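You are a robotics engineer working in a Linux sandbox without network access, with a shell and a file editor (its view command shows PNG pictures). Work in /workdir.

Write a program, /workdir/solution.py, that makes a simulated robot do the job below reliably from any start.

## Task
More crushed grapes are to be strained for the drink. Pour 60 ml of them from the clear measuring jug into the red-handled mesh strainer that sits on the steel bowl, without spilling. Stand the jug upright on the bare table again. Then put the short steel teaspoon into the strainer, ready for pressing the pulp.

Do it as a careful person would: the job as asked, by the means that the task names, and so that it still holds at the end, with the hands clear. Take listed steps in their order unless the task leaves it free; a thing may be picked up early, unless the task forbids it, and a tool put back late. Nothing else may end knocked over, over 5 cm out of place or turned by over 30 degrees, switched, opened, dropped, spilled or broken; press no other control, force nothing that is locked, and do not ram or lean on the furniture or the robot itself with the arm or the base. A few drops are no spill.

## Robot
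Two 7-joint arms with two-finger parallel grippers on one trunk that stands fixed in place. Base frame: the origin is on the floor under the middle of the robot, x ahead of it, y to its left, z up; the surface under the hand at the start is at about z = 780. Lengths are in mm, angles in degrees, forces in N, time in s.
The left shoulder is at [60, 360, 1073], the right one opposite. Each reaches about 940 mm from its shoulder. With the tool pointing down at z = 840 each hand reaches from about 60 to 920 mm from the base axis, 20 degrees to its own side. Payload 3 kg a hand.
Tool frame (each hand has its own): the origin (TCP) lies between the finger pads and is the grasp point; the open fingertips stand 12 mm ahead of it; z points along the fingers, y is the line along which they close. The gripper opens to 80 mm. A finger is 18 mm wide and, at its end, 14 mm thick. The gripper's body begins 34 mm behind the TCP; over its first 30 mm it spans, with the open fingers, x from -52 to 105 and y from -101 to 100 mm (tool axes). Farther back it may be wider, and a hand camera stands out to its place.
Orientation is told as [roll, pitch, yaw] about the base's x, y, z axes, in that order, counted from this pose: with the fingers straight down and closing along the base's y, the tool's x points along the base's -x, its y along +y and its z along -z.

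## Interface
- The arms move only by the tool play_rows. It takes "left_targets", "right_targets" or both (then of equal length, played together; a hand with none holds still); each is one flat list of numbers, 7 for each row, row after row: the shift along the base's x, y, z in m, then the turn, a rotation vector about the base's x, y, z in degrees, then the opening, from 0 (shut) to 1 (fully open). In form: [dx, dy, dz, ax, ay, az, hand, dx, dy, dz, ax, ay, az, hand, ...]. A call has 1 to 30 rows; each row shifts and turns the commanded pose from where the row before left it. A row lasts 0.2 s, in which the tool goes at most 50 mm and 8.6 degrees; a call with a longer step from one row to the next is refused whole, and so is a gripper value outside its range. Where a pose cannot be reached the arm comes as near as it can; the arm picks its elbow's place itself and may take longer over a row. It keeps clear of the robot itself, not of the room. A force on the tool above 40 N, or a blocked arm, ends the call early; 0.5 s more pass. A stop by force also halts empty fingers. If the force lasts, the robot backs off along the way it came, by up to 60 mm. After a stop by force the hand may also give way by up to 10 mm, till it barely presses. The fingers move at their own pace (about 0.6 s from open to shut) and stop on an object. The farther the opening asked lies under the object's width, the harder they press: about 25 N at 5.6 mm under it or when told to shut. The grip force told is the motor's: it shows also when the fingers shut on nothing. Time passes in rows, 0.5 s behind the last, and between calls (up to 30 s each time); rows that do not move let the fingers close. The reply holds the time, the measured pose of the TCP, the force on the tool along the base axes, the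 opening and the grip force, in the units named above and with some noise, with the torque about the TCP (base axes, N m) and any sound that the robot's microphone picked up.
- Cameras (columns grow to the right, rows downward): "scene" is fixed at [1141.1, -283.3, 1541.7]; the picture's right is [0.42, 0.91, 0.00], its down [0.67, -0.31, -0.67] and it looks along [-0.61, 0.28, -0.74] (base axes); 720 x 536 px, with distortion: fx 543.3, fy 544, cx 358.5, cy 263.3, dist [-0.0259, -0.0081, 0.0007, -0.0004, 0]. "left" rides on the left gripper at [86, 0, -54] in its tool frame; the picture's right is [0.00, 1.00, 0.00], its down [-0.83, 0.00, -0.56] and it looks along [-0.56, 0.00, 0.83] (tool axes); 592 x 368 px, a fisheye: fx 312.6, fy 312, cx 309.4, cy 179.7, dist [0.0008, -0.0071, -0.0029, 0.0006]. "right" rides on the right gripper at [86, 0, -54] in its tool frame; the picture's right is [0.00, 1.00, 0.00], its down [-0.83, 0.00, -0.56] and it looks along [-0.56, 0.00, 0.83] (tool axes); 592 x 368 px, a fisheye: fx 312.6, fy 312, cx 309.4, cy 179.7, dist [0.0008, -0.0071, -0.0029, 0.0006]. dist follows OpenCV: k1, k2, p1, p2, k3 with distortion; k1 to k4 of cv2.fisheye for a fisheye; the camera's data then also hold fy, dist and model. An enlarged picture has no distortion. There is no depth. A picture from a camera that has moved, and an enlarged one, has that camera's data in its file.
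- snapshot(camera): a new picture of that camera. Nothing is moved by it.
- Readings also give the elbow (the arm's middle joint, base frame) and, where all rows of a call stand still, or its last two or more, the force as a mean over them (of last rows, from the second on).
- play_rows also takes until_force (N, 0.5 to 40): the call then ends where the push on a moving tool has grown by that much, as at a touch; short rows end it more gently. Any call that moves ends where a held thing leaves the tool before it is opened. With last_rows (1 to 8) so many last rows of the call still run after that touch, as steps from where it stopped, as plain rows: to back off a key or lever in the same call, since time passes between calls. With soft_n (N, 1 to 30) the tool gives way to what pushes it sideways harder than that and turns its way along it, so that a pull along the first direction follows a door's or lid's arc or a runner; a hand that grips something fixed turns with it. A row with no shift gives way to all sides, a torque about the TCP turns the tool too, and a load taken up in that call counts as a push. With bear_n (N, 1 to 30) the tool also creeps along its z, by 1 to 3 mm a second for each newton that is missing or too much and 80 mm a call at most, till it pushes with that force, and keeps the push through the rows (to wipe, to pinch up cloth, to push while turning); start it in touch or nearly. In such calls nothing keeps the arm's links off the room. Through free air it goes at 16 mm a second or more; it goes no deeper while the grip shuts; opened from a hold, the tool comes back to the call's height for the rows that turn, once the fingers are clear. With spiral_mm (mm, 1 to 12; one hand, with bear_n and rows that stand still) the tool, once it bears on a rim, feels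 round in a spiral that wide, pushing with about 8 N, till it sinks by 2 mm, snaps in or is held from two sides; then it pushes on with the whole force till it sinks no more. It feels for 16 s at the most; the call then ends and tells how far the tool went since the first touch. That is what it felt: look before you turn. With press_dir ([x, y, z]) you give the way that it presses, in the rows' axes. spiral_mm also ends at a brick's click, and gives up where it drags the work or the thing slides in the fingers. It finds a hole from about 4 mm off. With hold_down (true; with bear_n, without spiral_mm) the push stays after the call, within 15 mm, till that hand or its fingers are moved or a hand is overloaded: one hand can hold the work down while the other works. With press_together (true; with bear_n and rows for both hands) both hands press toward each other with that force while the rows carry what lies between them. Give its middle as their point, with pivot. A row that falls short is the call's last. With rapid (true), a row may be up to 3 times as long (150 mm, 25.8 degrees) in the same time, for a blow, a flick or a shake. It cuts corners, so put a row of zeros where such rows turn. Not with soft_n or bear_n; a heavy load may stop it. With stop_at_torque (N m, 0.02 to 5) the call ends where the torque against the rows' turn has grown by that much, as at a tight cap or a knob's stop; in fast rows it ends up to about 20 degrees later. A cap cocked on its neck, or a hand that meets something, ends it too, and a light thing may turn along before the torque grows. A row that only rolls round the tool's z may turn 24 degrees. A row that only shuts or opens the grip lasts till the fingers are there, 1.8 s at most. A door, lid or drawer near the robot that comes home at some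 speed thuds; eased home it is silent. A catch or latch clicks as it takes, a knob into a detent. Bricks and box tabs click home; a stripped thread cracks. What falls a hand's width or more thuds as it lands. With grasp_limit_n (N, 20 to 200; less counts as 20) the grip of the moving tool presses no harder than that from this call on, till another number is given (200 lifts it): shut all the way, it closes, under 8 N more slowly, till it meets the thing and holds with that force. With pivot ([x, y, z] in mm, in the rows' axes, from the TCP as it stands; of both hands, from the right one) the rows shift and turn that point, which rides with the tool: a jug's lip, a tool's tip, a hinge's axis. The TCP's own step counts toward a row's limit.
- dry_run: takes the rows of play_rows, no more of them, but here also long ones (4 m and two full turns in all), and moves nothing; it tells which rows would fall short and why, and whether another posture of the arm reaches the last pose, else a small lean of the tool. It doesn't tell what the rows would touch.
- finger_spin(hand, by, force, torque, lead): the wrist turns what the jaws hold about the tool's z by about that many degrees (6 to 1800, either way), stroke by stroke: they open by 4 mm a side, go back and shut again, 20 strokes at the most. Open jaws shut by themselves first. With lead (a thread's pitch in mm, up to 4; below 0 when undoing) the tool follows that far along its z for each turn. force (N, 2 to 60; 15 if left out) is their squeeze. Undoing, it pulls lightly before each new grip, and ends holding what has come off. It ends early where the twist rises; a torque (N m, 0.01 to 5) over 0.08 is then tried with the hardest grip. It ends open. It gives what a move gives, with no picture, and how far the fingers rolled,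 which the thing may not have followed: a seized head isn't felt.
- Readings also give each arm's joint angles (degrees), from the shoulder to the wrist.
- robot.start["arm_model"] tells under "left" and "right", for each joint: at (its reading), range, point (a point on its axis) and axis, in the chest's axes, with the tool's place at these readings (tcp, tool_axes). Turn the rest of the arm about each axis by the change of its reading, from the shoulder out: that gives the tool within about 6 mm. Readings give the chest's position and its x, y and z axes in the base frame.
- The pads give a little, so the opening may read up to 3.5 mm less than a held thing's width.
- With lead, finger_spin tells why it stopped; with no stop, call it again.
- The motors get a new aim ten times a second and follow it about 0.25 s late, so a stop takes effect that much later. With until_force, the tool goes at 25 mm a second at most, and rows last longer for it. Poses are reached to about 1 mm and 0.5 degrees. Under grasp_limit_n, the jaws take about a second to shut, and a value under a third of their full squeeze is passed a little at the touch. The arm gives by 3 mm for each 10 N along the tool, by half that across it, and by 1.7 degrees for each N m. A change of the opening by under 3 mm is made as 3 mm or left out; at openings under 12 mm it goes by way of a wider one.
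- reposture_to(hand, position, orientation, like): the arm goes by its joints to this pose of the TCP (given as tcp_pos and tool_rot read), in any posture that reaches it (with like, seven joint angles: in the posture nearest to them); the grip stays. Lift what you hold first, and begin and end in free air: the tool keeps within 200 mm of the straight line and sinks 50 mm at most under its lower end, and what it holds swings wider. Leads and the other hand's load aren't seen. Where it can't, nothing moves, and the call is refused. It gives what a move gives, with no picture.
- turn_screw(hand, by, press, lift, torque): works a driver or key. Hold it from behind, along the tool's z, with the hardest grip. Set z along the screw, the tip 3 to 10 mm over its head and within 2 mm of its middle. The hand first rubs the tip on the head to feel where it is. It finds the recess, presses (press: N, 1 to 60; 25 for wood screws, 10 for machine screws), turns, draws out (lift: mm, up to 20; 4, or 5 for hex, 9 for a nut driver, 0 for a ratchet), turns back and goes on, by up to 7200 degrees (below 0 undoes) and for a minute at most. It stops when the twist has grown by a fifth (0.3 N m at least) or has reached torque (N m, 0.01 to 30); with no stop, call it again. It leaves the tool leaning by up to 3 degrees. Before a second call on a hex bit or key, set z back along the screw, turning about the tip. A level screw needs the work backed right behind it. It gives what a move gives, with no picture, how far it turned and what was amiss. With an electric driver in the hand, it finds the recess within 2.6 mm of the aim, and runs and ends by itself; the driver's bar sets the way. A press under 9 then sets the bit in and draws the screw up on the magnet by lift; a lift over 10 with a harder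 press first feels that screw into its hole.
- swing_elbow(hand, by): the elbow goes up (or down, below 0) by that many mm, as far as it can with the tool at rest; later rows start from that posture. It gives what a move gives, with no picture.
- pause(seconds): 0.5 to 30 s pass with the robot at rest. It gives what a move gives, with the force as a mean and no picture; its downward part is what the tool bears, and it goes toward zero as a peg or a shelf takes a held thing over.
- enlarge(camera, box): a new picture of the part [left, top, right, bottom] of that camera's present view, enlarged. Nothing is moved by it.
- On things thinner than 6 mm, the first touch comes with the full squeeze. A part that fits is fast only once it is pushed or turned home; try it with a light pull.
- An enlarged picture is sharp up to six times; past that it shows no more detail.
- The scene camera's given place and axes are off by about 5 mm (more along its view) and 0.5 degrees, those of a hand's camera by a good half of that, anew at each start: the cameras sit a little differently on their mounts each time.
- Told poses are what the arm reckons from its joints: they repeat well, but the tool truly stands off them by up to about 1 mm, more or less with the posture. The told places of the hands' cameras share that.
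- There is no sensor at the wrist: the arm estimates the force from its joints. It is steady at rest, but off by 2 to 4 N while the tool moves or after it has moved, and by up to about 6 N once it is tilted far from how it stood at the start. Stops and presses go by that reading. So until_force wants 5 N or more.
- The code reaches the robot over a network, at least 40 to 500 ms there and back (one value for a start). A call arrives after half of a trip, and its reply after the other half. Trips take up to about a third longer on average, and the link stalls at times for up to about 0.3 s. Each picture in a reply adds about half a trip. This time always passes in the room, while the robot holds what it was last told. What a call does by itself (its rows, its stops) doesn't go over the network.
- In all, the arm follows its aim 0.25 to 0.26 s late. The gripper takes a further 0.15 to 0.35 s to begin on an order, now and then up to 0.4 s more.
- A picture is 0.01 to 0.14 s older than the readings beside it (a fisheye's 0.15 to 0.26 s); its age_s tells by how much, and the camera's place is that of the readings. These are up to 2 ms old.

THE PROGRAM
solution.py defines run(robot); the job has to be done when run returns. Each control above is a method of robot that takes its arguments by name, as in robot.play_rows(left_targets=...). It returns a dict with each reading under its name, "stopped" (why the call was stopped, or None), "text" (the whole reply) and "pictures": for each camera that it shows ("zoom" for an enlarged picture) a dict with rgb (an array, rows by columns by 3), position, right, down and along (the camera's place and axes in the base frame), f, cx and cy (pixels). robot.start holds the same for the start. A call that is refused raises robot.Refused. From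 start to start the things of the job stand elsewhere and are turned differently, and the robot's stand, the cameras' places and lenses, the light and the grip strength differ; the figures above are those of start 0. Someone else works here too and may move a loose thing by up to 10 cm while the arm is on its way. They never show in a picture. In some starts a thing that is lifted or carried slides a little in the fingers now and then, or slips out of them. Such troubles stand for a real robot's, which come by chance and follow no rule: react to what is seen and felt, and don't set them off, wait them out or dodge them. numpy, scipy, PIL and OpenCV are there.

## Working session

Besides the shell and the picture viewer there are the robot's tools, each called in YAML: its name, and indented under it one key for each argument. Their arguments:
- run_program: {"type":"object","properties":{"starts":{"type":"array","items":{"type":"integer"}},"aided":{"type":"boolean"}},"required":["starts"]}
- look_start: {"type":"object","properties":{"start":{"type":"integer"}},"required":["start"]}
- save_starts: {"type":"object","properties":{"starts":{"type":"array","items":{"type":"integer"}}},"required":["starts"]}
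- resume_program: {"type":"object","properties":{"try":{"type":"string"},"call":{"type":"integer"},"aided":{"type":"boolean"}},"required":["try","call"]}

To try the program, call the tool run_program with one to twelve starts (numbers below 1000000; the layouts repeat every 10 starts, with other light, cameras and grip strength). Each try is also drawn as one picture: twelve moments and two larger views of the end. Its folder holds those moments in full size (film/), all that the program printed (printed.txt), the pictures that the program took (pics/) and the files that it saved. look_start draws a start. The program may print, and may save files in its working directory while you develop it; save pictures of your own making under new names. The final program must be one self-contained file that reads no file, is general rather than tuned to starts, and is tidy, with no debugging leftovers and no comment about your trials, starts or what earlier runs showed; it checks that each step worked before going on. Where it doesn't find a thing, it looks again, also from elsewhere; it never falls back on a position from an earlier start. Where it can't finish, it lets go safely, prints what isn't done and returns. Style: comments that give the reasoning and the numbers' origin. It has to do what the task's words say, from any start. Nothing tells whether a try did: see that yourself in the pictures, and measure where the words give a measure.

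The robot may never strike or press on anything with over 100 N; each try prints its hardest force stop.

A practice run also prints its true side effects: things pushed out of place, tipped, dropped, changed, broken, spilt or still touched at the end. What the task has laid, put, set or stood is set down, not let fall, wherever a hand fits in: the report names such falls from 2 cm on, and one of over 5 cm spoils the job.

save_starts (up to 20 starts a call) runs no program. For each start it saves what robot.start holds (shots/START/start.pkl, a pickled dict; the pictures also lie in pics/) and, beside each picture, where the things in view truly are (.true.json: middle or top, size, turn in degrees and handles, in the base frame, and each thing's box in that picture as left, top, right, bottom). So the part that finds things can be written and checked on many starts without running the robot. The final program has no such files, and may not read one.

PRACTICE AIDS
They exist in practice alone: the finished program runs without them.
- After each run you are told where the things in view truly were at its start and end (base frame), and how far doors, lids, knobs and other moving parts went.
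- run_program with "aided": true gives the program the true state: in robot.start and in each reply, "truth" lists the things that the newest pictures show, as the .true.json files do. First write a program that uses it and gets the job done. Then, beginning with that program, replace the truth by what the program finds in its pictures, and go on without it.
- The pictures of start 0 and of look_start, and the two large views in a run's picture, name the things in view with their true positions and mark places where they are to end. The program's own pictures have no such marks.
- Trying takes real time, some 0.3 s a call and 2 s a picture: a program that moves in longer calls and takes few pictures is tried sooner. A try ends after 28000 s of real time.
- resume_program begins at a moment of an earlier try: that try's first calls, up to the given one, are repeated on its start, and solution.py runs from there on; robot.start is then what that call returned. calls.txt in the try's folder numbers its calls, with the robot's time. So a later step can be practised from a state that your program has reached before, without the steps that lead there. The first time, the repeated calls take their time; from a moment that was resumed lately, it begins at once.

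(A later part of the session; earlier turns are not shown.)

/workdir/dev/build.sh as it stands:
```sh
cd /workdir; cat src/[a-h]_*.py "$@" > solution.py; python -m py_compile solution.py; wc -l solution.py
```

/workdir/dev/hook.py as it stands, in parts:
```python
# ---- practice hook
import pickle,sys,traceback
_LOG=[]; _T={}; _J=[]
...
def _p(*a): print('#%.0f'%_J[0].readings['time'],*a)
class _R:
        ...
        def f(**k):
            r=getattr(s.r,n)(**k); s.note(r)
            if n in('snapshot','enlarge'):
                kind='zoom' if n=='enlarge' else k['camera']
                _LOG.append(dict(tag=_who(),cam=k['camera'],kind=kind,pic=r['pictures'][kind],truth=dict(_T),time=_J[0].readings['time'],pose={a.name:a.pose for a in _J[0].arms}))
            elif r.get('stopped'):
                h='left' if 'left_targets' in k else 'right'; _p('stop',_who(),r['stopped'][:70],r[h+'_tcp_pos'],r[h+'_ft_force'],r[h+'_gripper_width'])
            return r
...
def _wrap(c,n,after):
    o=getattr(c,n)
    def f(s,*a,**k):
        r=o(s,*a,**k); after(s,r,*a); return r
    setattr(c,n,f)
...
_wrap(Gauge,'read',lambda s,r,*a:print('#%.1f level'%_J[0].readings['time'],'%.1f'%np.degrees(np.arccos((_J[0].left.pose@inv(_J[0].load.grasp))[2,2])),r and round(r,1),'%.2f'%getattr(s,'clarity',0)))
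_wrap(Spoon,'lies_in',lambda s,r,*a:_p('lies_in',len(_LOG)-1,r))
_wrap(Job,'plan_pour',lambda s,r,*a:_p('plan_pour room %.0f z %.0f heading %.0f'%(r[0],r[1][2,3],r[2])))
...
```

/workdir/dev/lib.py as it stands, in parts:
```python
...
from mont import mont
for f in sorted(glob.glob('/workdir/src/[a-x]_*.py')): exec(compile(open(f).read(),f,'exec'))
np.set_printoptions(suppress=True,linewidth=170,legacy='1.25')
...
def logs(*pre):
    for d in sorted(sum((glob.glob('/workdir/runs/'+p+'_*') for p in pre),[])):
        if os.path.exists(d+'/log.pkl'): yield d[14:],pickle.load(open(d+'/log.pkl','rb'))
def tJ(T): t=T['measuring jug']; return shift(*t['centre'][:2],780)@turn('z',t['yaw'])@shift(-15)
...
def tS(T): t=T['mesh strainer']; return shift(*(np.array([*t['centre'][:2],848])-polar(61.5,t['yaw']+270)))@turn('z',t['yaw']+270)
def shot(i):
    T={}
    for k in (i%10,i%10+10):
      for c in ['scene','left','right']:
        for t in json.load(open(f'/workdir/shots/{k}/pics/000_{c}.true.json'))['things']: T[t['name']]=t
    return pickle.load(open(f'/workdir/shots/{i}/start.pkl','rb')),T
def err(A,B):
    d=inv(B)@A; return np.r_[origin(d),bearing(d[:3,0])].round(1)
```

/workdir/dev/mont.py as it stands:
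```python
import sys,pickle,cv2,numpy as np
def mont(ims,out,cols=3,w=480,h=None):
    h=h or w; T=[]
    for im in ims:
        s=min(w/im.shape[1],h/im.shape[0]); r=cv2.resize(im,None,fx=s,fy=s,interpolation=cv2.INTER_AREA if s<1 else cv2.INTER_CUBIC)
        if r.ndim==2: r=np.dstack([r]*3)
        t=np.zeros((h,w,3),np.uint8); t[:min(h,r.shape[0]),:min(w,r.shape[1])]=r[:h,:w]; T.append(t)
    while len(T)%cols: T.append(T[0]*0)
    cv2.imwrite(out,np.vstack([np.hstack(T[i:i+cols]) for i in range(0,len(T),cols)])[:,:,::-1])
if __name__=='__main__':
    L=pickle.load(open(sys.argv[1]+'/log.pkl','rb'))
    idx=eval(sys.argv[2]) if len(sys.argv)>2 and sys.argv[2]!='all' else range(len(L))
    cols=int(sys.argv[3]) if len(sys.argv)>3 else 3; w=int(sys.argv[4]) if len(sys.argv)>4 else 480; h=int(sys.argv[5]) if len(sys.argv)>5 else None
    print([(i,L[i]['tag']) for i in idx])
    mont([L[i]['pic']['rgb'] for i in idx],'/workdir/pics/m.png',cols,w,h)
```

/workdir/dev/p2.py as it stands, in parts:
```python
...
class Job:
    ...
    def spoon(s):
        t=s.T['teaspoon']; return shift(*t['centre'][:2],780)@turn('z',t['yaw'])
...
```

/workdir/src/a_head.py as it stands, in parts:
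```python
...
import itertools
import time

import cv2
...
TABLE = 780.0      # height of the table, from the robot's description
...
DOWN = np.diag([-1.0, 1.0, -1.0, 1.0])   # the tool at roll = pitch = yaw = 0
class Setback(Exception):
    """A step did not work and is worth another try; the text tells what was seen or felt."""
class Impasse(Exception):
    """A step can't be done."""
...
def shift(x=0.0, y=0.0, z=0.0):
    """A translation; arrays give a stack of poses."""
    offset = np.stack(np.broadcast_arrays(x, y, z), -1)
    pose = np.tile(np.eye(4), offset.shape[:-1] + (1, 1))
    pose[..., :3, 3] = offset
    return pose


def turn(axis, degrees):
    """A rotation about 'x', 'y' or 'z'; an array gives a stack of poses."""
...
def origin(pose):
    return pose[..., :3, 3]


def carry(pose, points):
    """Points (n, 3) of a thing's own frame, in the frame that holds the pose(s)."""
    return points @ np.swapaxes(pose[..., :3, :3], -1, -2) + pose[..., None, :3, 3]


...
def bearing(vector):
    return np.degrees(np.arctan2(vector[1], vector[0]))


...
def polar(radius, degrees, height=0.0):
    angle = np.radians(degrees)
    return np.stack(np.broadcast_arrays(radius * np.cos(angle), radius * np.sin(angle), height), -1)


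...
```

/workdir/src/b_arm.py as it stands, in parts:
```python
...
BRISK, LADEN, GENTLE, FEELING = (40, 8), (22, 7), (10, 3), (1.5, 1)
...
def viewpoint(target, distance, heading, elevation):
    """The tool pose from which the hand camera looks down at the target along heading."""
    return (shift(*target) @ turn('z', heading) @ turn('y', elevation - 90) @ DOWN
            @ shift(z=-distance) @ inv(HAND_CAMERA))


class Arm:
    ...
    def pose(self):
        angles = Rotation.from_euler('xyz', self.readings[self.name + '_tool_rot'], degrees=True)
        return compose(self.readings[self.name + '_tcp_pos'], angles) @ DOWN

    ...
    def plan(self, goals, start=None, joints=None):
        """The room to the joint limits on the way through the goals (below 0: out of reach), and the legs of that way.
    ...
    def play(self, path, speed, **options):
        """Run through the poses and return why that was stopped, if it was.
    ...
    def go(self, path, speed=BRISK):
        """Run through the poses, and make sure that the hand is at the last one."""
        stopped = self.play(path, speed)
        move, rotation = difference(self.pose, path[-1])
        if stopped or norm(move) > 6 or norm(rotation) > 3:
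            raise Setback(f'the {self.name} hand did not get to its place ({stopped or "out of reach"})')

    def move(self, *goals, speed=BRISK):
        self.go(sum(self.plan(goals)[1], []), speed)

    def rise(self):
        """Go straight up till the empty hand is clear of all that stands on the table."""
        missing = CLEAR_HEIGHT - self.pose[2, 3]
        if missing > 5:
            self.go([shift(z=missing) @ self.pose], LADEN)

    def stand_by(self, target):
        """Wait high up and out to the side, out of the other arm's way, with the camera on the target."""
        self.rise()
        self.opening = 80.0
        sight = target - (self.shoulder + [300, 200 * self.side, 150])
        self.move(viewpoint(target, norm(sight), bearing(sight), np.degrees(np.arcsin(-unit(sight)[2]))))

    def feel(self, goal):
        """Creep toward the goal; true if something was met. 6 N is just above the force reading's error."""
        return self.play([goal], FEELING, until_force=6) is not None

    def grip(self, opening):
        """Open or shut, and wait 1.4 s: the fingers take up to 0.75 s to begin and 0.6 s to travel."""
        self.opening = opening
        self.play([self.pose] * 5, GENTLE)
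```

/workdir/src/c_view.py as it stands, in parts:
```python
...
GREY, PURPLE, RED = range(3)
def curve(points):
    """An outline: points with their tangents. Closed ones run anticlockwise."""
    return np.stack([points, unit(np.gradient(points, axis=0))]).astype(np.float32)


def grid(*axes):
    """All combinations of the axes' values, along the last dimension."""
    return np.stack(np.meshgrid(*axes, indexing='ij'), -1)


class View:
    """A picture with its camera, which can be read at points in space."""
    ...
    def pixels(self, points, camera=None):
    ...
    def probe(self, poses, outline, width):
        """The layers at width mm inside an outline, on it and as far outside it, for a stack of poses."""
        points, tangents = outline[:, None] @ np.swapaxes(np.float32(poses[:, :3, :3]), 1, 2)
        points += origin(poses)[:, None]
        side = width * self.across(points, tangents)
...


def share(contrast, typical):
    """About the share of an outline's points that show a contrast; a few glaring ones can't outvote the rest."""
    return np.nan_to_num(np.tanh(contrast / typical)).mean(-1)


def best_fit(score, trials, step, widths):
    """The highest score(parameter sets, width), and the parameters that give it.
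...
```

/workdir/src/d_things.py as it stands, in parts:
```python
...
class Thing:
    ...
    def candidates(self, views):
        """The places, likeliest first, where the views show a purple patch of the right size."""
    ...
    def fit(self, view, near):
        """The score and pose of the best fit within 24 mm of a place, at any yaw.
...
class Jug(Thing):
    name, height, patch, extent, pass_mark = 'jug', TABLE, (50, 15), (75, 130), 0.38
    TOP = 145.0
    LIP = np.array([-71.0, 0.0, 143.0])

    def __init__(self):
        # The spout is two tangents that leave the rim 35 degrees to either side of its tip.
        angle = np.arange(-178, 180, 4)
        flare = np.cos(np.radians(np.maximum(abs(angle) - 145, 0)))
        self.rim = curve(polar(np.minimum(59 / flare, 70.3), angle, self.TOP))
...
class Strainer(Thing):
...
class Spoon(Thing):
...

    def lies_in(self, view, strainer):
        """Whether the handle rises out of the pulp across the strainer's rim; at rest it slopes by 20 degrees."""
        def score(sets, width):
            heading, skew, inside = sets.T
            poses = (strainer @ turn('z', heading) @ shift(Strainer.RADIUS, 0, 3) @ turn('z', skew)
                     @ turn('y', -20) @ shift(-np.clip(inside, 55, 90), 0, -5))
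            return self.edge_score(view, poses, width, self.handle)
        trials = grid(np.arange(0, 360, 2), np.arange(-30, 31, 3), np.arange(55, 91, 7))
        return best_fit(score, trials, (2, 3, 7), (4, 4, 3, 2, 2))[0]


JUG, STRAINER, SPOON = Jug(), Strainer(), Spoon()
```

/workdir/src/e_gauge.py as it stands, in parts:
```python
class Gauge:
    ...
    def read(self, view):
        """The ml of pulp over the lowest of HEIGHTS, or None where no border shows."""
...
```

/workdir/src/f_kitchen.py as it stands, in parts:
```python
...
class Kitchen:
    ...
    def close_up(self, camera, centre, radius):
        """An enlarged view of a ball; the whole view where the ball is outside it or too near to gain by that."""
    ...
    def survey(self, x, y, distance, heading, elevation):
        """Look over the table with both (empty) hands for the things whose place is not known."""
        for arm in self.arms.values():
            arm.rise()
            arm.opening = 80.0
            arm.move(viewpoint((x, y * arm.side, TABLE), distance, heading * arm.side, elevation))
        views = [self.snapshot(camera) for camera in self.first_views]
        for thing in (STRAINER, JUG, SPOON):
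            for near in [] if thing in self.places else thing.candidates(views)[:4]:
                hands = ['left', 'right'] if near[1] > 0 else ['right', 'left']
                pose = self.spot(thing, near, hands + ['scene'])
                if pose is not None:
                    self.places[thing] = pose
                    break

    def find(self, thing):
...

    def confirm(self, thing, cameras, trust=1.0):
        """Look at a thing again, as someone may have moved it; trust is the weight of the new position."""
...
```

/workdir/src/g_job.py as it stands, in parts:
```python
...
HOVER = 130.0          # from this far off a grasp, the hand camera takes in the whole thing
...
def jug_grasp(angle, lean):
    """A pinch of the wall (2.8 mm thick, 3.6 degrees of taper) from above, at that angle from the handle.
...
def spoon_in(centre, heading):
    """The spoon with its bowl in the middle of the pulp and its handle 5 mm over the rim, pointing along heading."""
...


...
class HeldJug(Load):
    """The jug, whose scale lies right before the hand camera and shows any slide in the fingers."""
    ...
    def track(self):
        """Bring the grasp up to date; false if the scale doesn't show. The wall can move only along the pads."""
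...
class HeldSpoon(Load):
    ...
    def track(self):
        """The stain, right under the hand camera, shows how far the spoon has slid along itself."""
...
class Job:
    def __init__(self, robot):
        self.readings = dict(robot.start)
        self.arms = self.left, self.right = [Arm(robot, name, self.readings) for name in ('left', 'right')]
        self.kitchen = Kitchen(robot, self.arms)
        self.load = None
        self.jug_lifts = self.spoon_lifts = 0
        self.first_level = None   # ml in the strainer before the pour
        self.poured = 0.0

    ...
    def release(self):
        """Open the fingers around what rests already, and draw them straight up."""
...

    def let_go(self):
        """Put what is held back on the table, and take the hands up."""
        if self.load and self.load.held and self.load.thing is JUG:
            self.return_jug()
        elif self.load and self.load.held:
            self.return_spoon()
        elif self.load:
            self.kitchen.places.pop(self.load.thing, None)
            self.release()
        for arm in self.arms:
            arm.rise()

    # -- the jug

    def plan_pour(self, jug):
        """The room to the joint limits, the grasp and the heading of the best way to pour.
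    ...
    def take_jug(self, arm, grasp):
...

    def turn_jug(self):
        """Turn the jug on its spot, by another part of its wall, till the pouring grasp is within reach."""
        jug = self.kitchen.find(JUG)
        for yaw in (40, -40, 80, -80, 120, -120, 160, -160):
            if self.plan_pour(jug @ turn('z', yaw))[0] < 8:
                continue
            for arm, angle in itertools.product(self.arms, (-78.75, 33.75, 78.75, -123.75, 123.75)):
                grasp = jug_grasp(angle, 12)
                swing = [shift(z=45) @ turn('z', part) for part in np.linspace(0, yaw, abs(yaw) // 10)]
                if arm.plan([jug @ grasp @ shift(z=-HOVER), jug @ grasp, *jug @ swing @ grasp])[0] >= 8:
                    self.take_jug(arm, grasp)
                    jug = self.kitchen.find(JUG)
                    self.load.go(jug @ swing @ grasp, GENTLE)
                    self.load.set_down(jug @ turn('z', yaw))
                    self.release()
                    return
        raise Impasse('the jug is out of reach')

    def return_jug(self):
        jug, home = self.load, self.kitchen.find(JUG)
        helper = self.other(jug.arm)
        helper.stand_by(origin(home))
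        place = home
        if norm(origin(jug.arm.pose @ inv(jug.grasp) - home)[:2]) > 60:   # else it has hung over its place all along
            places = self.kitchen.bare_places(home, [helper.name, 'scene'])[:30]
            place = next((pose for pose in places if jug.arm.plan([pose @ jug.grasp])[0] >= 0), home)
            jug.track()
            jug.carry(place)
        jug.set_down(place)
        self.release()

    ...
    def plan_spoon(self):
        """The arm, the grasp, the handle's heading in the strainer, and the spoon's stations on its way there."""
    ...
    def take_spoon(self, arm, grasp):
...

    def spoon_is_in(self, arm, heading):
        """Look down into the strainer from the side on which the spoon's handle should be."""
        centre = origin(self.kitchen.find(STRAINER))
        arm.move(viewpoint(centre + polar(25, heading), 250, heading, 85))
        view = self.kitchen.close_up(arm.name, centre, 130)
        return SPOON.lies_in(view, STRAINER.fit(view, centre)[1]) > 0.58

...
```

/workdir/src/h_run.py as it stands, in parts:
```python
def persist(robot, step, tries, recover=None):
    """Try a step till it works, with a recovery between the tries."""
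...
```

View /workdir/pics/r1.png

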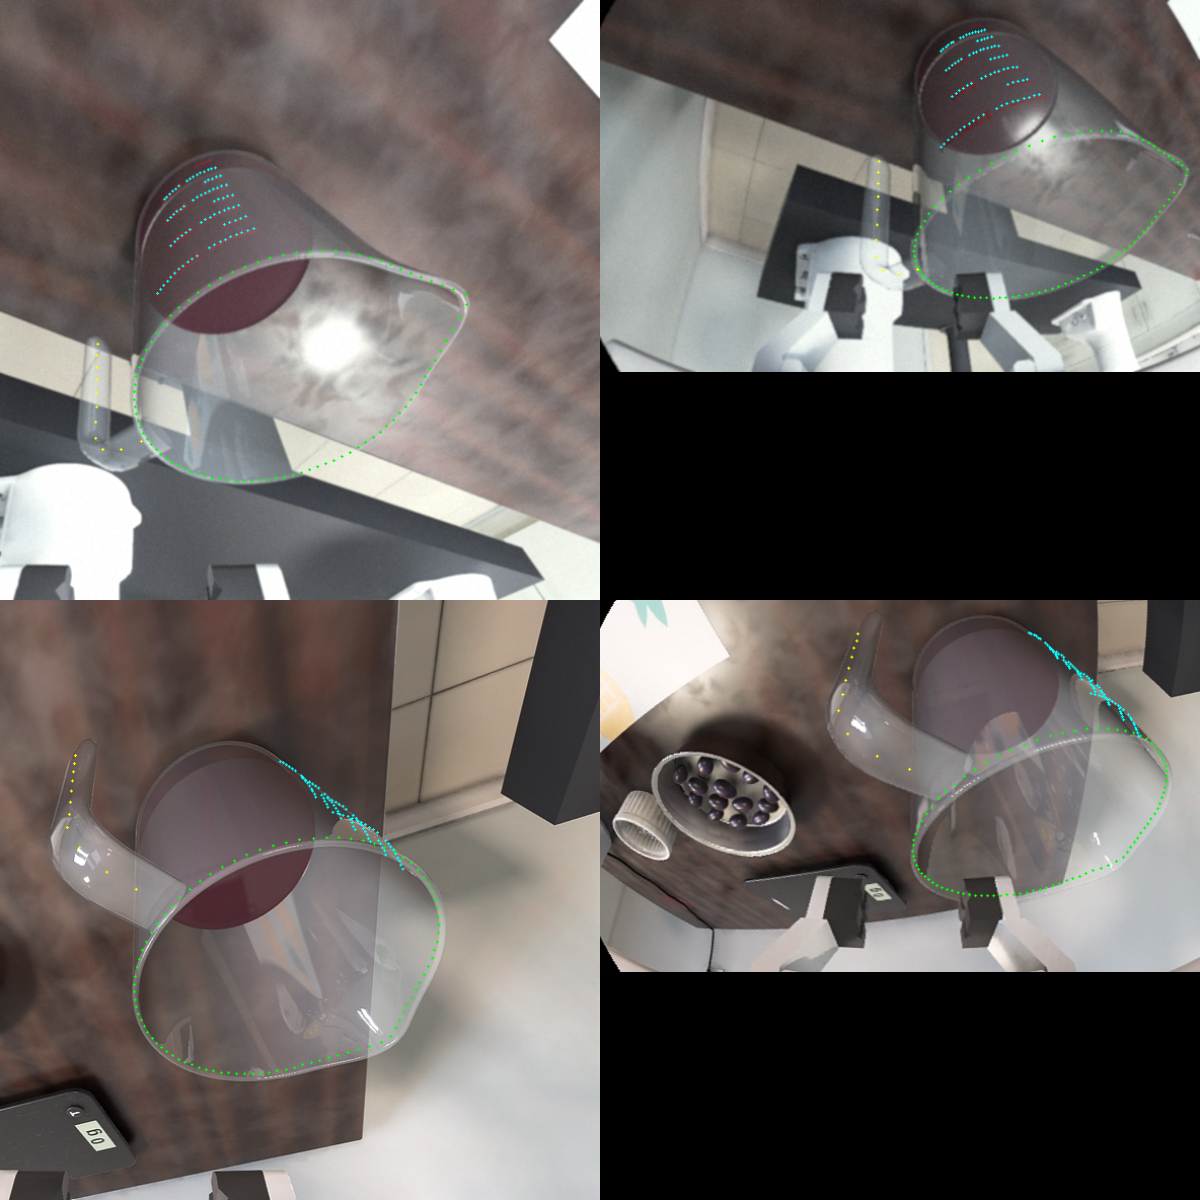

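```bash
cd /workdir/dev && cat > r2.py <<'E'
from lib import *
ims=[]
for name,L in logs('016','013','014'):
    tags=[(i,e['tag'],e.get('cam'),e.get('kind')) for i,e in enumerate(L)]
    print(name,tags[-5:])
    if name=='016_start107': ims+= [e['pic']['rgb'] for e in L[-4:]]
    elif name.startswith('014') and len(ims)<6: ims.append(L[-1]['pic']['rgb'])
mont(ims,'/workdir/pics/m.png',3,480)
E
python r2.py
```

```text
013_start0 [(63, 'spoon over', 'right', 'right'), (64, 'spoon in', 'right', 'right'), (65, 'spoon left', 'right', 'right'), (66, 'spoon left', 'right', 'zoom'), (67, 'end', 'scene', 'zoom')]
014_start1 [(50, 'spoon over', 'left', 'left'), (51, 'spoon in', 'left', 'left'), (52, 'spoon left', 'left', 'left'), (53, 'spoon left', 'left', 'zoom'), (54, 'end', 'scene', 'zoom')]
014_start16 [(51, 'spoon over', 'left', 'left'), (52, 'spoon in', 'left', 'left'), (53, 'spoon left', 'left', 'left'), (54, 'spoon left', 'left', 'zoom'), (55, 'end', 'scene', 'zoom')]
014_start2 [(50, 'spoon over', 'right', 'right'), (51, 'spoon in', 'right', 'right'), (52, 'spoon left', 'right', 'right'), (53, 'spoon left', 'right', 'zoom'), (54, 'end', 'scene', 'zoom')]
014_start3 [(47, 'spoon hover1', 'right', 'right'), (48, 'spoon hover1', 'right', 'zoom'), (49, 'spoon hover2', 'right', 'right'), (50, 'spoon shut', 'right', 'right'), (51, 'spoon lift', 'right', 'right')]
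014_start5 [(47, 'spoon over', 'right', 'right'), (48, 'spoon in', 'right', 'right'), (49, 'spoon left', 'right', 'right'), (50, 'spoon left', 'right', 'zoom'), (51, 'end', 'scene', 'zoom')]
014_start8 [(60, 'spoon over', 'left', 'left'), (61, 'spoon in', 'left', 'left'), (62, 'spoon left', 'left', 'left'), (63, 'spoon left', 'left', 'zoom'), (64, 'end', 'scene', 'zoom')]
016_start107 [(63, 'lay_spoon.take_spoon.confirm.spot.close_up', 'right', 'zoom'), (64, 'lay_spoon.take_spoon.confirm.spot.close_up.snapshot', 'right', 'right'), (65, 'lay_spoon.track.snapshot', 'right', 'right'), (66, 'lay_spoon.confirm.spot.close_up', 'left', 'zoom'), (67, 'lay_spoon.spoon_is_in.close_up', 'right', 'zoom')]
016_start108 [(69, 'pour.find.survey.spot.close_up', 'right', 'zoom'), (70, 'pour.find.survey.spot.close_up', 'scene', 'zoom'), (71, 'pour.find.survey.spot.close_up', 'left', 'zoom'), (72, 'pour.turn_jug.take_jug.confirm.spot.close_up', 'left', 'zoom'), (73, 'pour.turn_jug.take_jug.confirm.spot.close_up.snapshot', 'left', 'left')]
```

View /workdir/pics/m.png

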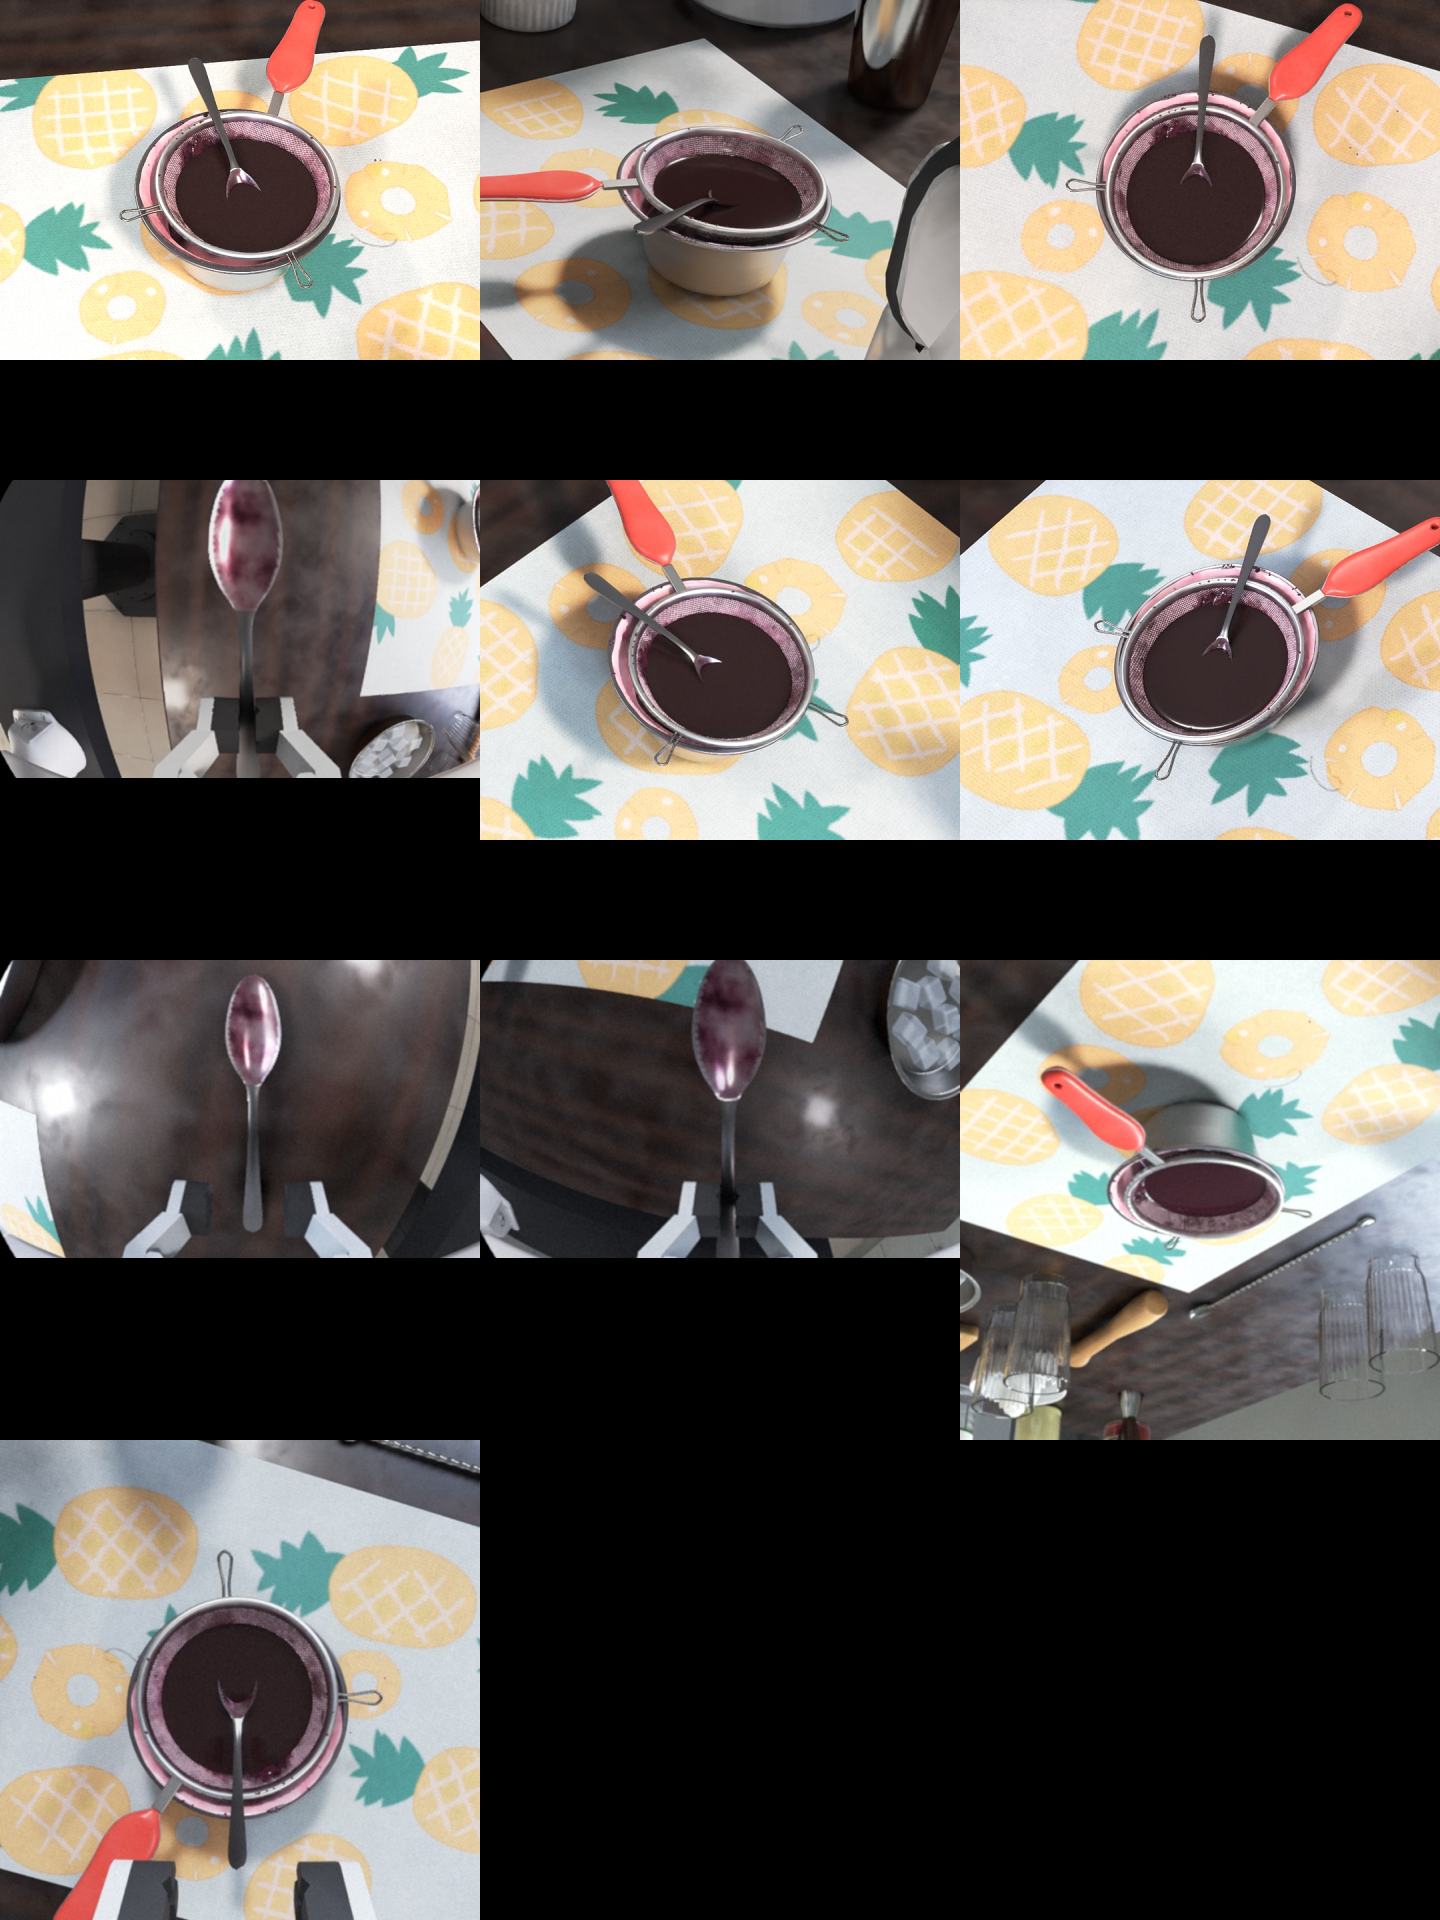

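```bash
cd /workdir && python - <<'E'
import re
p='src/d_things.py'; s=open(p).read()
a=s.index("    def lies_in(self"); b=s.index("JUG, STRAINER, SPOON = ")
s=s[:a]+'''    def neck_score(self, view, strainer):
        """In the strainer the neck is a grey stripe that slopes by 20 degrees from the rim into the red pulp."""
        neck = curve(polar(np.arange(-40, -5), 0))

        def score(sets, width):
            heading, skew = sets.T
            poses = strainer @ turn('z', heading) @ shift(Strainer.RADIUS, 0, 3) @ turn('z', skew) @ turn('y', -20)
            one, on, other = view.probe(poses, neck, width)[:, RED]
            return share(np.minimum(one, other) - on, 0.08)
        return best_fit(score, grid(np.arange(0, 360, 2), np.arange(-45, 46, 3)), (2, 3), (5, 5))[0]


'''+s[b:]
open(p,'w').write(s)
E
cd dev && cat > r3.py <<'E'
from lib import *
import collections
for name,L in logs('016','013','014','012','011','010'):
    out=collections.defaultdict(list); 
    T={}
    for e in L:
        t=e.get('truth') or {}
        if isinstance(t,dict) and 'mesh strainer' in t: T=t
    if not T: print(name,'no truth'); continue
    S=tS(T)
    for i,e in enumerate(L):
        if e.get('kind')!='zoom': continue
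        v=View(e['pic']); px=v.pixels(carry(S,polar(60,np.arange(0,360,30))))
        if px.min()<0 or (px>v.size).any(): continue
        key=(e['tag'][-30:],e['cam'])
        if len(out[key])>=2: continue
        sc,P=STRAINER.fit(v,origin(S))
        out[key].append('%.2f(%.2f)'%(SPOON.neck_score(v,P),sc))
    print(name,dict(out))
E
python r3.py
```

```text
010_start4 no truth
013_start0 {('survey strainer', 'left'): ['0.41(0.66)'], ('survey strainer', 'right'): ['0.38(0.67)'], ('survey strainer', 'scene'): ['0.24(0.59)'], ('strainer rest', 'right'): ['0.82(0.73)'], ('pool 65', 'right'): ['0.19(0.69)'], ('pool 68', 'right'): ['0.39(0.67)'], ('pool 71', 'right'): ['0.34(0.64)'], ('pool 74', 'right'): ['0.32(0.59)'], ('pool 76', 'right'): ['0.41(0.59)'], ('pool 78', 'right'): ['0.38(0.60)'], ('pool 80', 'right'): ['0.44(0.59)'], ('pool 82', 'right'): ['0.35(0.61)'], ('pool 84', 'right'): ['0.35(0.60)'], ('pool 86', 'right'): ['0.30(0.61)'], ('pool 88', 'right'): ['0.33(0.57)'], ('pool 90', 'right'): ['0.39(0.59)'], ('pool 92', 'right'): ['0.36(0.55)', '0.36(0.56)'], ('pool 93', 'right'): ['0.23(0.52)'], ('pool 94', 'right'): ['0.24(0.52)'], ('pool 95', 'right'): ['0.22(0.55)', '0.20(0.55)'], ('pool 96', 'right'): ['0.23(0.56)', '0.20(0.54)'], ('pool 97', 'right'): ['0.18(0.57)', '0.18(0.56)'], ('pool 98', 'right'): ['0.08(0.56)'], ('pool after', 'right'): ['0.53(0.55)', '0.64(0.54)'], ('spoon left', 'right'): ['0.70(0.85)'], ('end', 'scene'): ['0.55(0.76)']}
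014_start1 {('survey strainer', 'left'): ['0.52(0.52)'], ('survey strainer', 'right'): ['0.59(0.61)'], ('survey strainer', 'scene'): ['0.21(0.47)'], ('strainer rest', 'right'): ['0.63(0.69)'], ('pool 65', 'right'): ['0.21(0.65)'], ('pool 70', 'right'): ['0.27(0.61)'], ('pool 75', 'right'): ['0.18(0.59)'], ('pool 80', 'right'): ['0.23(0.59)'], ('pool 85', 'right'): ['0.21(0.60)'], ('pool 87', 'right'): ['0.20(0.59)'], ('pool 89', 'right'): ['0.20(0.60)'], ('pool 91', 'right'): ['0.19(0.57)'], ('pool 93', 'right'): ['0.21(0.57)'], ('pool 95', 'right'): ['0.28(0.52)', '0.32(0.52)'], ('pool 96', 'right'): ['0.22(0.51)', '0.32(0.51)'], ('pool after', 'right'): ['0.45(0.55)', '0.44(0.54)'], ('spoon left', 'left'): ['0.95(0.90)'], ('end', 'scene'): ['0.85(0.82)']}
014_start16 {('survey strainer', 'left'): ['0.10(0.64)'], ('survey strainer', 'right'): ['0.28(0.68)'], ('survey strainer', 'scene'): ['0.23(0.53)'], ('strainer rest', 'right'): ['0.79(0.69)'], ('pool 65', 'right'): ['0.24(0.67)'], ('pool 70', 'right'): ['0.25(0.59)'], ('pool 75', 'right'): ['0.23(0.49)'], ('pool 80', 'right'): ['0.22(0.49)'], ('pool 85', 'right'): ['0.17(0.55)'], ('pool 87', 'right'): ['0.32(0.50)', '0.30(0.49)'], ('pool 88', 'right'): ['0.26(0.49)', '0.26(0.44)'], ('pool 89', 'right'): ['0.30(0.54)', '0.23(0.54)'], ('pool after', 'right'): ['0.13(0.58)', '0.18(0.58)'], ('spoon left', 'left'): ['0.94(0.91)'], ('end', 'scene'): ['0.89(0.75)']}
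014_start2 {('survey strainer', 'left'): ['0.96(0.60)'], ('survey strainer', 'right'): ['0.47(0.65)'], ('survey strainer', 'scene'): ['0.20(0.66)'], ('strainer rest', 'right'): ['0.83(0.66)'], ('pool 65', 'right'): ['0.26(0.63)'], ('pool 70', 'right'): ['0.29(0.59)'], ('pool 75', 'right'): ['0.42(0.51)'], ('pool 80', 'right'): ['0.35(0.56)'], ('pool 85', 'right'): ['0.37(0.54)'], ('pool 87', 'right'): ['0.21(0.56)'], ('pool 89', 'right'): ['0.64(0.55)', '0.26(0.54)'], ('pool 90', 'right'): ['0.41(0.55)', '0.24(0.53)'], ('pool 91', 'right'): ['0.28(0.54)', '0.18(0.54)'], ('pool after', 'right'): ['0.12(0.58)', '0.04(0.59)'], ('spoon left', 'right'): ['0.91(0.90)'], ('end', 'scene'): ['0.79(0.79)']}
014_start3 {('survey strainer', 'left'): ['0.13(0.47)'], ('survey strainer', 'right'): ['0.47(0.57)'], ('survey strainer', 'scene'): ['0.23(0.40)'], ('strainer rest', 'right'): ['0.75(0.62)'], ('pool 65', 'right'): ['0.76(0.63)'], ('pool 70', 'right'): ['0.17(0.58)'], ('pool 75', 'right'): ['0.68(0.58)'], ('pool 80', 'right'): ['0.43(0.55)'], ('pool 85', 'right'): ['0.18(0.53)'], ('pool 87', 'right'): ['0.20(0.58)'], ('pool 89', 'right'): ['0.22(0.57)'], ('pool 91', 'right'): ['0.19(0.54)'], ('pool 93', 'right'): ['0.19(0.52)', '0.23(0.57)'], ('pool 94', 'right'): ['0.80(0.51)'], ('pool 95', 'right'): ['0.63(0.53)'], ('pool 96', 'right'): ['0.53(0.50)'], ('pool 97', 'right'): ['0.86(0.50)'], ('pool 98', 'right'): ['0.71(0.52)', '0.69(0.50)'], ('pool after', 'right'): ['0.51(0.50)', '0.38(0.51)']}
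014_start5 {('survey strainer', 'left'): ['0.64(0.60)'], ('survey strainer', 'right'): ['0.86(0.60)'], ('survey strainer', 'scene'): ['0.19(0.60)'], ('strainer rest', 'right'): ['0.82(0.65)'], ('pool 65', 'right'): ['0.76(0.62)'], ('pool 70', 'right'): ['0.80(0.64)'], ('pool 75', 'right'): ['0.46(0.52)'], ('pool 80', 'right'): ['0.51(0.52)'], ('pool 85', 'right'): ['0.30(0.46)', '0.26(0.46)'], ('pool 86', 'right'): ['0.08(0.46)'], ('pool 87', 'right'): ['0.69(0.52)'], ('pool 88', 'right'): ['0.67(0.52)'], ('pool after', 'right'): ['0.58(0.62)', '0.74(0.59)'], ('spoon left', 'right'): ['0.95(0.83)'], ('end', 'scene'): ['0.85(0.75)']}
014_start8 {('survey strainer', 'left'): ['0.11(0.51)'], ('survey strainer', 'right'): ['0.31(0.72)'], ('survey strainer', 'scene'): ['0.26(0.65)'], ('strainer rest', 'right'): ['0.76(0.71)'], ('pool 65', 'right'): ['0.37(0.64)'], ('pool 70', 'right'): ['0.53(0.55)'], ('pool 75', 'right'): ['0.27(0.55)'], ('pool 80', 'right'): ['0.32(0.56)'], ('pool 85', 'right'): ['0.35(0.54)'], ('pool 87', 'right'): ['0.41(0.56)'], ('pool 89', 'right'): ['0.38(0.57)'], ('pool 91', 'right'): ['0.40(0.57)', '0.28(0.56)'], ('pool 92', 'right'): ['0.23(0.55)', '0.22(0.54)'], ('pool 93', 'right'): ['0.19(0.51)', '0.37(0.56)'], ('pool 94', 'right'): ['0.08(0.49)', '0.07(0.51)'], ('pool 95', 'right'): ['0.07(0.52)', '0.12(0.51)'], ('pool 96', 'right'): ['0.13(0.53)'], ('pool 97', 'right'): ['0.11(0.55)'], ('pool after', 'right'): ['0.38(0.52)', '0.49(0.52)'], ('spoon left', 'left'): ['0.95(0.80)'], ('end', 'scene'): ['0.85(0.81)']}
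016_start107 {('pour.find.survey.spot.close_up', 'left'): ['0.09(0.74)'], ('pour.confirm.spot.close_up', 'right'): ['0.56(0.83)', '0.29(0.84)'], ('pour.dose.close_up', 'right'): ['0.16(0.68)'], ('pour.dose.level.close_up', 'right'): ['0.15(0.66)', '0.20(0.66)'], ('ay_spoon.confirm.spot.close_up', 'left'): ['0.06(0.88)'], ('lay_spoon.spoon_is_in.close_up', 'right'): ['0.92(0.88)']}
016_start108 {('pour.find.survey.spot.close_up', 'left'): ['0.11(0.63)', '0.12(0.62)'], ('pour.find.survey.spot.close_up', 'right'): ['0.59(0.50)', '0.61(0.49)'], ('pour.find.survey.spot.close_up', 'scene'): ['0.14(0.65)', '0.14(0.65)']}
```

```bash
cd /workdir && cat > dev/ed.py <<'E'
def sub(f,a,b):
    import glob
    p=glob.glob('/workdir/src/'+f+'_*.py')[0] if len(f)==1 else f; s=open(p).read(); assert s.count(a)==1,(f,a,s.count(a)); open(p,'w').write(s.replace(a,b))
def cut(f,a,b,new):
    import glob
    p=glob.glob('/workdir/src/'+f+'_*.py')[0] if len(f)==1 else f; s=open(p).read(); i=s.index(a); j=s.index(b,i) if b else len(s); open(p,'w').write(s[:i]+new+s[j:])
E
cd dev && python - <<'E'
from ed import *
sub('a',"import time\n","")
sub('hook.py',"import pickle,sys,traceback","import pickle,sys,traceback,time")
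sub('hook.py',"_wrap(Spoon,'lies_in',lambda s,r,*a:_p('lies_in',len(_LOG)-1,r))","_wrap(Spoon,'neck_score',lambda s,r,*a:_p('neck',len(_LOG)-1,_LOG[-1]['cam'],'%.2f'%r))")
sub('d',"(75, 130), 0.38","(75, 130), 0.32")
sub('f',"""thing.candidates(views)[:4]:
""","""thing.candidates(views)[:5]:
                if any(norm((near - origin(self.places[other]))[:2]) < thing.patch[0] + other.patch[0]
                       for other in self.places):
                    continue
""")
cut('g',"    def turn_jug","    def return_jug",'''    def turn_jug(self):
        """Turn the jug where it stands, by another part of its wall, till the pouring grasp is within reach."""
        jug = self.kitchen.find(JUG)
        for yaw in (40, -40, 80, -80, 120, -120, 160, -160):
            if self.plan_pour(jug @ turn('z', yaw))[0] < 8:
                continue
            swing = turn('z', np.linspace(0, yaw, abs(yaw) // 10 + 1))
            for arm, angle in itertools.product(self.arms, (-78.75, 33.75, 78.75, -123.75, 123.75)):
                grasp = jug_grasp(angle, 12)
                if arm.plan([jug @ grasp @ shift(z=-HOVER), *jug @ swing @ grasp])[0] >= 8:
                    self.take_jug(arm, grasp)
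                    poses = self.kitchen.find(JUG) @ swing
                    self.load.go([*shift(z=3) @ poses, poses[-1]] @ self.load.grasp, GENTLE)
                    self.kitchen.places[JUG] = poses[-1]
                    return self.release()
        raise Impasse('the jug is out of reach')

''')
cut('g',"    def spoon_is_in",None,'''    def spoon_is_in(self):
        """Take the hands away and look; only steeply, since from low down the rim passes for the spoon's neck."""
        centre = origin(self.kitchen.find(STRAINER))
        self.step_back()
        for camera in ('scene', 'right'):
            if camera == 'right':
                self.right.move(viewpoint(centre, 330, bearing(centre - self.right.shoulder), 62))
            view = self.kitchen.close_up(camera, centre, 130)
            if SPOON.neck_score(view, STRAINER.fit(view, centre)[1]) > 0.42:
                return True
        return False

    def lay_spoon(self):
        # A spoon that left the fingers early may well have come to lie in the strainer.
        if self.spoon_lifted and self.spoon_is_in():
            return
        arm, grasp, heading, (lifted, halt, above) = self.plan_spoon()
        self.take_spoon(arm, grasp)
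        spoon, self.spoon_lifted = self.load, True
        spoon.go([shift(z=lifted[2, 3] - TABLE) @ arm.pose], GENTLE)
        spoon.go(arm.plan([halt @ grasp, above @ grasp])[1][0], LADEN)
        spoon.track()
        centre = origin(self.kitchen.confirm(STRAINER, [self.other(arm).name, 'scene'], trust=0.2))
        goal = spoon_in(centre, heading) @ spoon.grasp
        spoon.go([above @ grasp, shift(z=15) @ goal], LADEN)
        arm.feel(goal)
        self.release()
        del self.kitchen.places[SPOON]
        if not self.spoon_is_in():
            raise Setback('the teaspoon is not seen in the strainer')
''')
sub('g',"        self.jug_lifts = self.spoon_lifts = 0\n","        self.jug_lifts = 0\n        self.spoon_lifted = False\n")
sub('g','''        for arm in self.arms:
            arm.rise()

    # -- the jug''','''        self.step_back()

    def step_back(self):
        """Take both hands up and out to their sides, the lower one first."""
        for arm in sorted(self.arms, key=lambda arm: arm.pose[2, 3]):
            arm.stand_by(np.array([700, 0, TABLE]))

    # -- the jug''')
sub('g','and take the hands up."""','and take the hands away."""')
E
cat > weigh.py <<'E'

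def _weigh(job,robot,tag):
    jug=job.load; arm=job.left; S=origin(job.kitchen.places[STRAINER]); SC=S+[-72,619,0]
    job.right.stand_by(S)
    place=shift(SC[0]+20,SC[1],799)@turn('z',-80)
    jug.track(); jug.carry(place); jug.track(); jug.go([shift(z=35)@place@jug.grasp],GENTLE); jug.track(); jug.go([shift(z=25)@place@jug.grasp],GENTLE)
    arm.feel(shift(z=-10)@place@jug.grasp); arm.grip(30); g=place@jug.first_grasp
    arm.go([shift(z=80)@arm.pose],LADEN); up=arm.pose
    arm.move(shift(SC[0]-120,SC[1],1030)@DOWN); v=job.kitchen.close_up('left',np.array([SC[0]-80,SC[1],800]),60)
    cv2.imwrite(tag+'.png',v.picture['rgb'][...,::-1])
    arm.move(g@shift(z=-80)); arm.play([g],(5,1),until_force=8); arm.grip(0); job.load=HeldJug(job.kitchen,arm,jug.first_grasp)
def _main(robot):
    job=Job(robot); k=job.kitchen
    room,grasp,h=job.plan_pour(k.find(JUG))
    if room<3: job.turn_jug(); room,grasp,h=job.plan_pour(k.find(JUG))
    job.take_jug(job.left,grasp); _weigh(job,robot,'w0'); job.return_jug()
    persist(robot,job.pour,5,job.let_go); _weigh(job,robot,'w1')
    persist(robot,job.stand_jug,5,job.let_go); job.spoon_is_in(); persist(robot,job.lay_spoon,5,job.let_go); job.let_go(); print('Done')
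E
cd .. && bash dev/build.sh dev/hook.py dev/weigh.py && cd dev && cat > r4.py <<'E'
from lib import *
for i in range(10):
    d,T=shot(i); S=origin(tS(T)); sc=[t for n,t in T.items() if 'scale' in n]
    print(i,S.round(),[(t['name'],(np.array(t['centre'])-S).round(),t['yaw']) for t in sc], err(tJ(T),np.eye(4)))
print([(n,(np.array(t.get('centre',t.get('top')))-S*[1,1,0]).round().astype(int).tolist(),np.array(t['size']).round().astype(int).tolist()) for n,t in T.items()])
E
python r4.py
```

```text
1133 solution.py
0 [850.  -2. 848.] [] [502.3  10.1 780.  -24. ]
1 [850.  98. 848.] [] [524.2 393.1 780.  161. ]
2 [800.  48. 848.] [] [ 484.8  153.2  780.  -142. ]
3 [800.  98. 848.] [] [498.1 434.2 780.  144. ]
4 [800.  48. 848.] [] [ 468.9  201.7  780.  -101. ]
5 [800.  48. 848.] [] [471.3 170.1 780.   11. ]
6 [750.  48. 848.] [] [381.6  64.7 780.   73. ]
7 [750.  48. 848.] [] [411.4 400.2 780.  153. ]
8 [750.  48. 848.] [] [401.8 395.8 780.  -52. ]
9 [800.  48. 848.] [] [442.4 306.5 780.   50. ]
[('measuring jug', [-348, 270, 852], [173, 120, 145]), ('mesh strainer', [-57, 23, 830], [134, 258, 40]), ('dark wooden table', [20, 2, 780], [1560, 900]), ('teaspoon', [-350, -327, 784], [146, 25, 14]), ('black grape', [-140, 393, 791], [24, 19, 18]), ('ice cube', [-99, -409, 792], [24, 24, 21]), ('grape dish', [-90, 377, 798], [156, 154, 36]), ('ice dish', [-105, -363, 798], [156, 154, 36])]
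```

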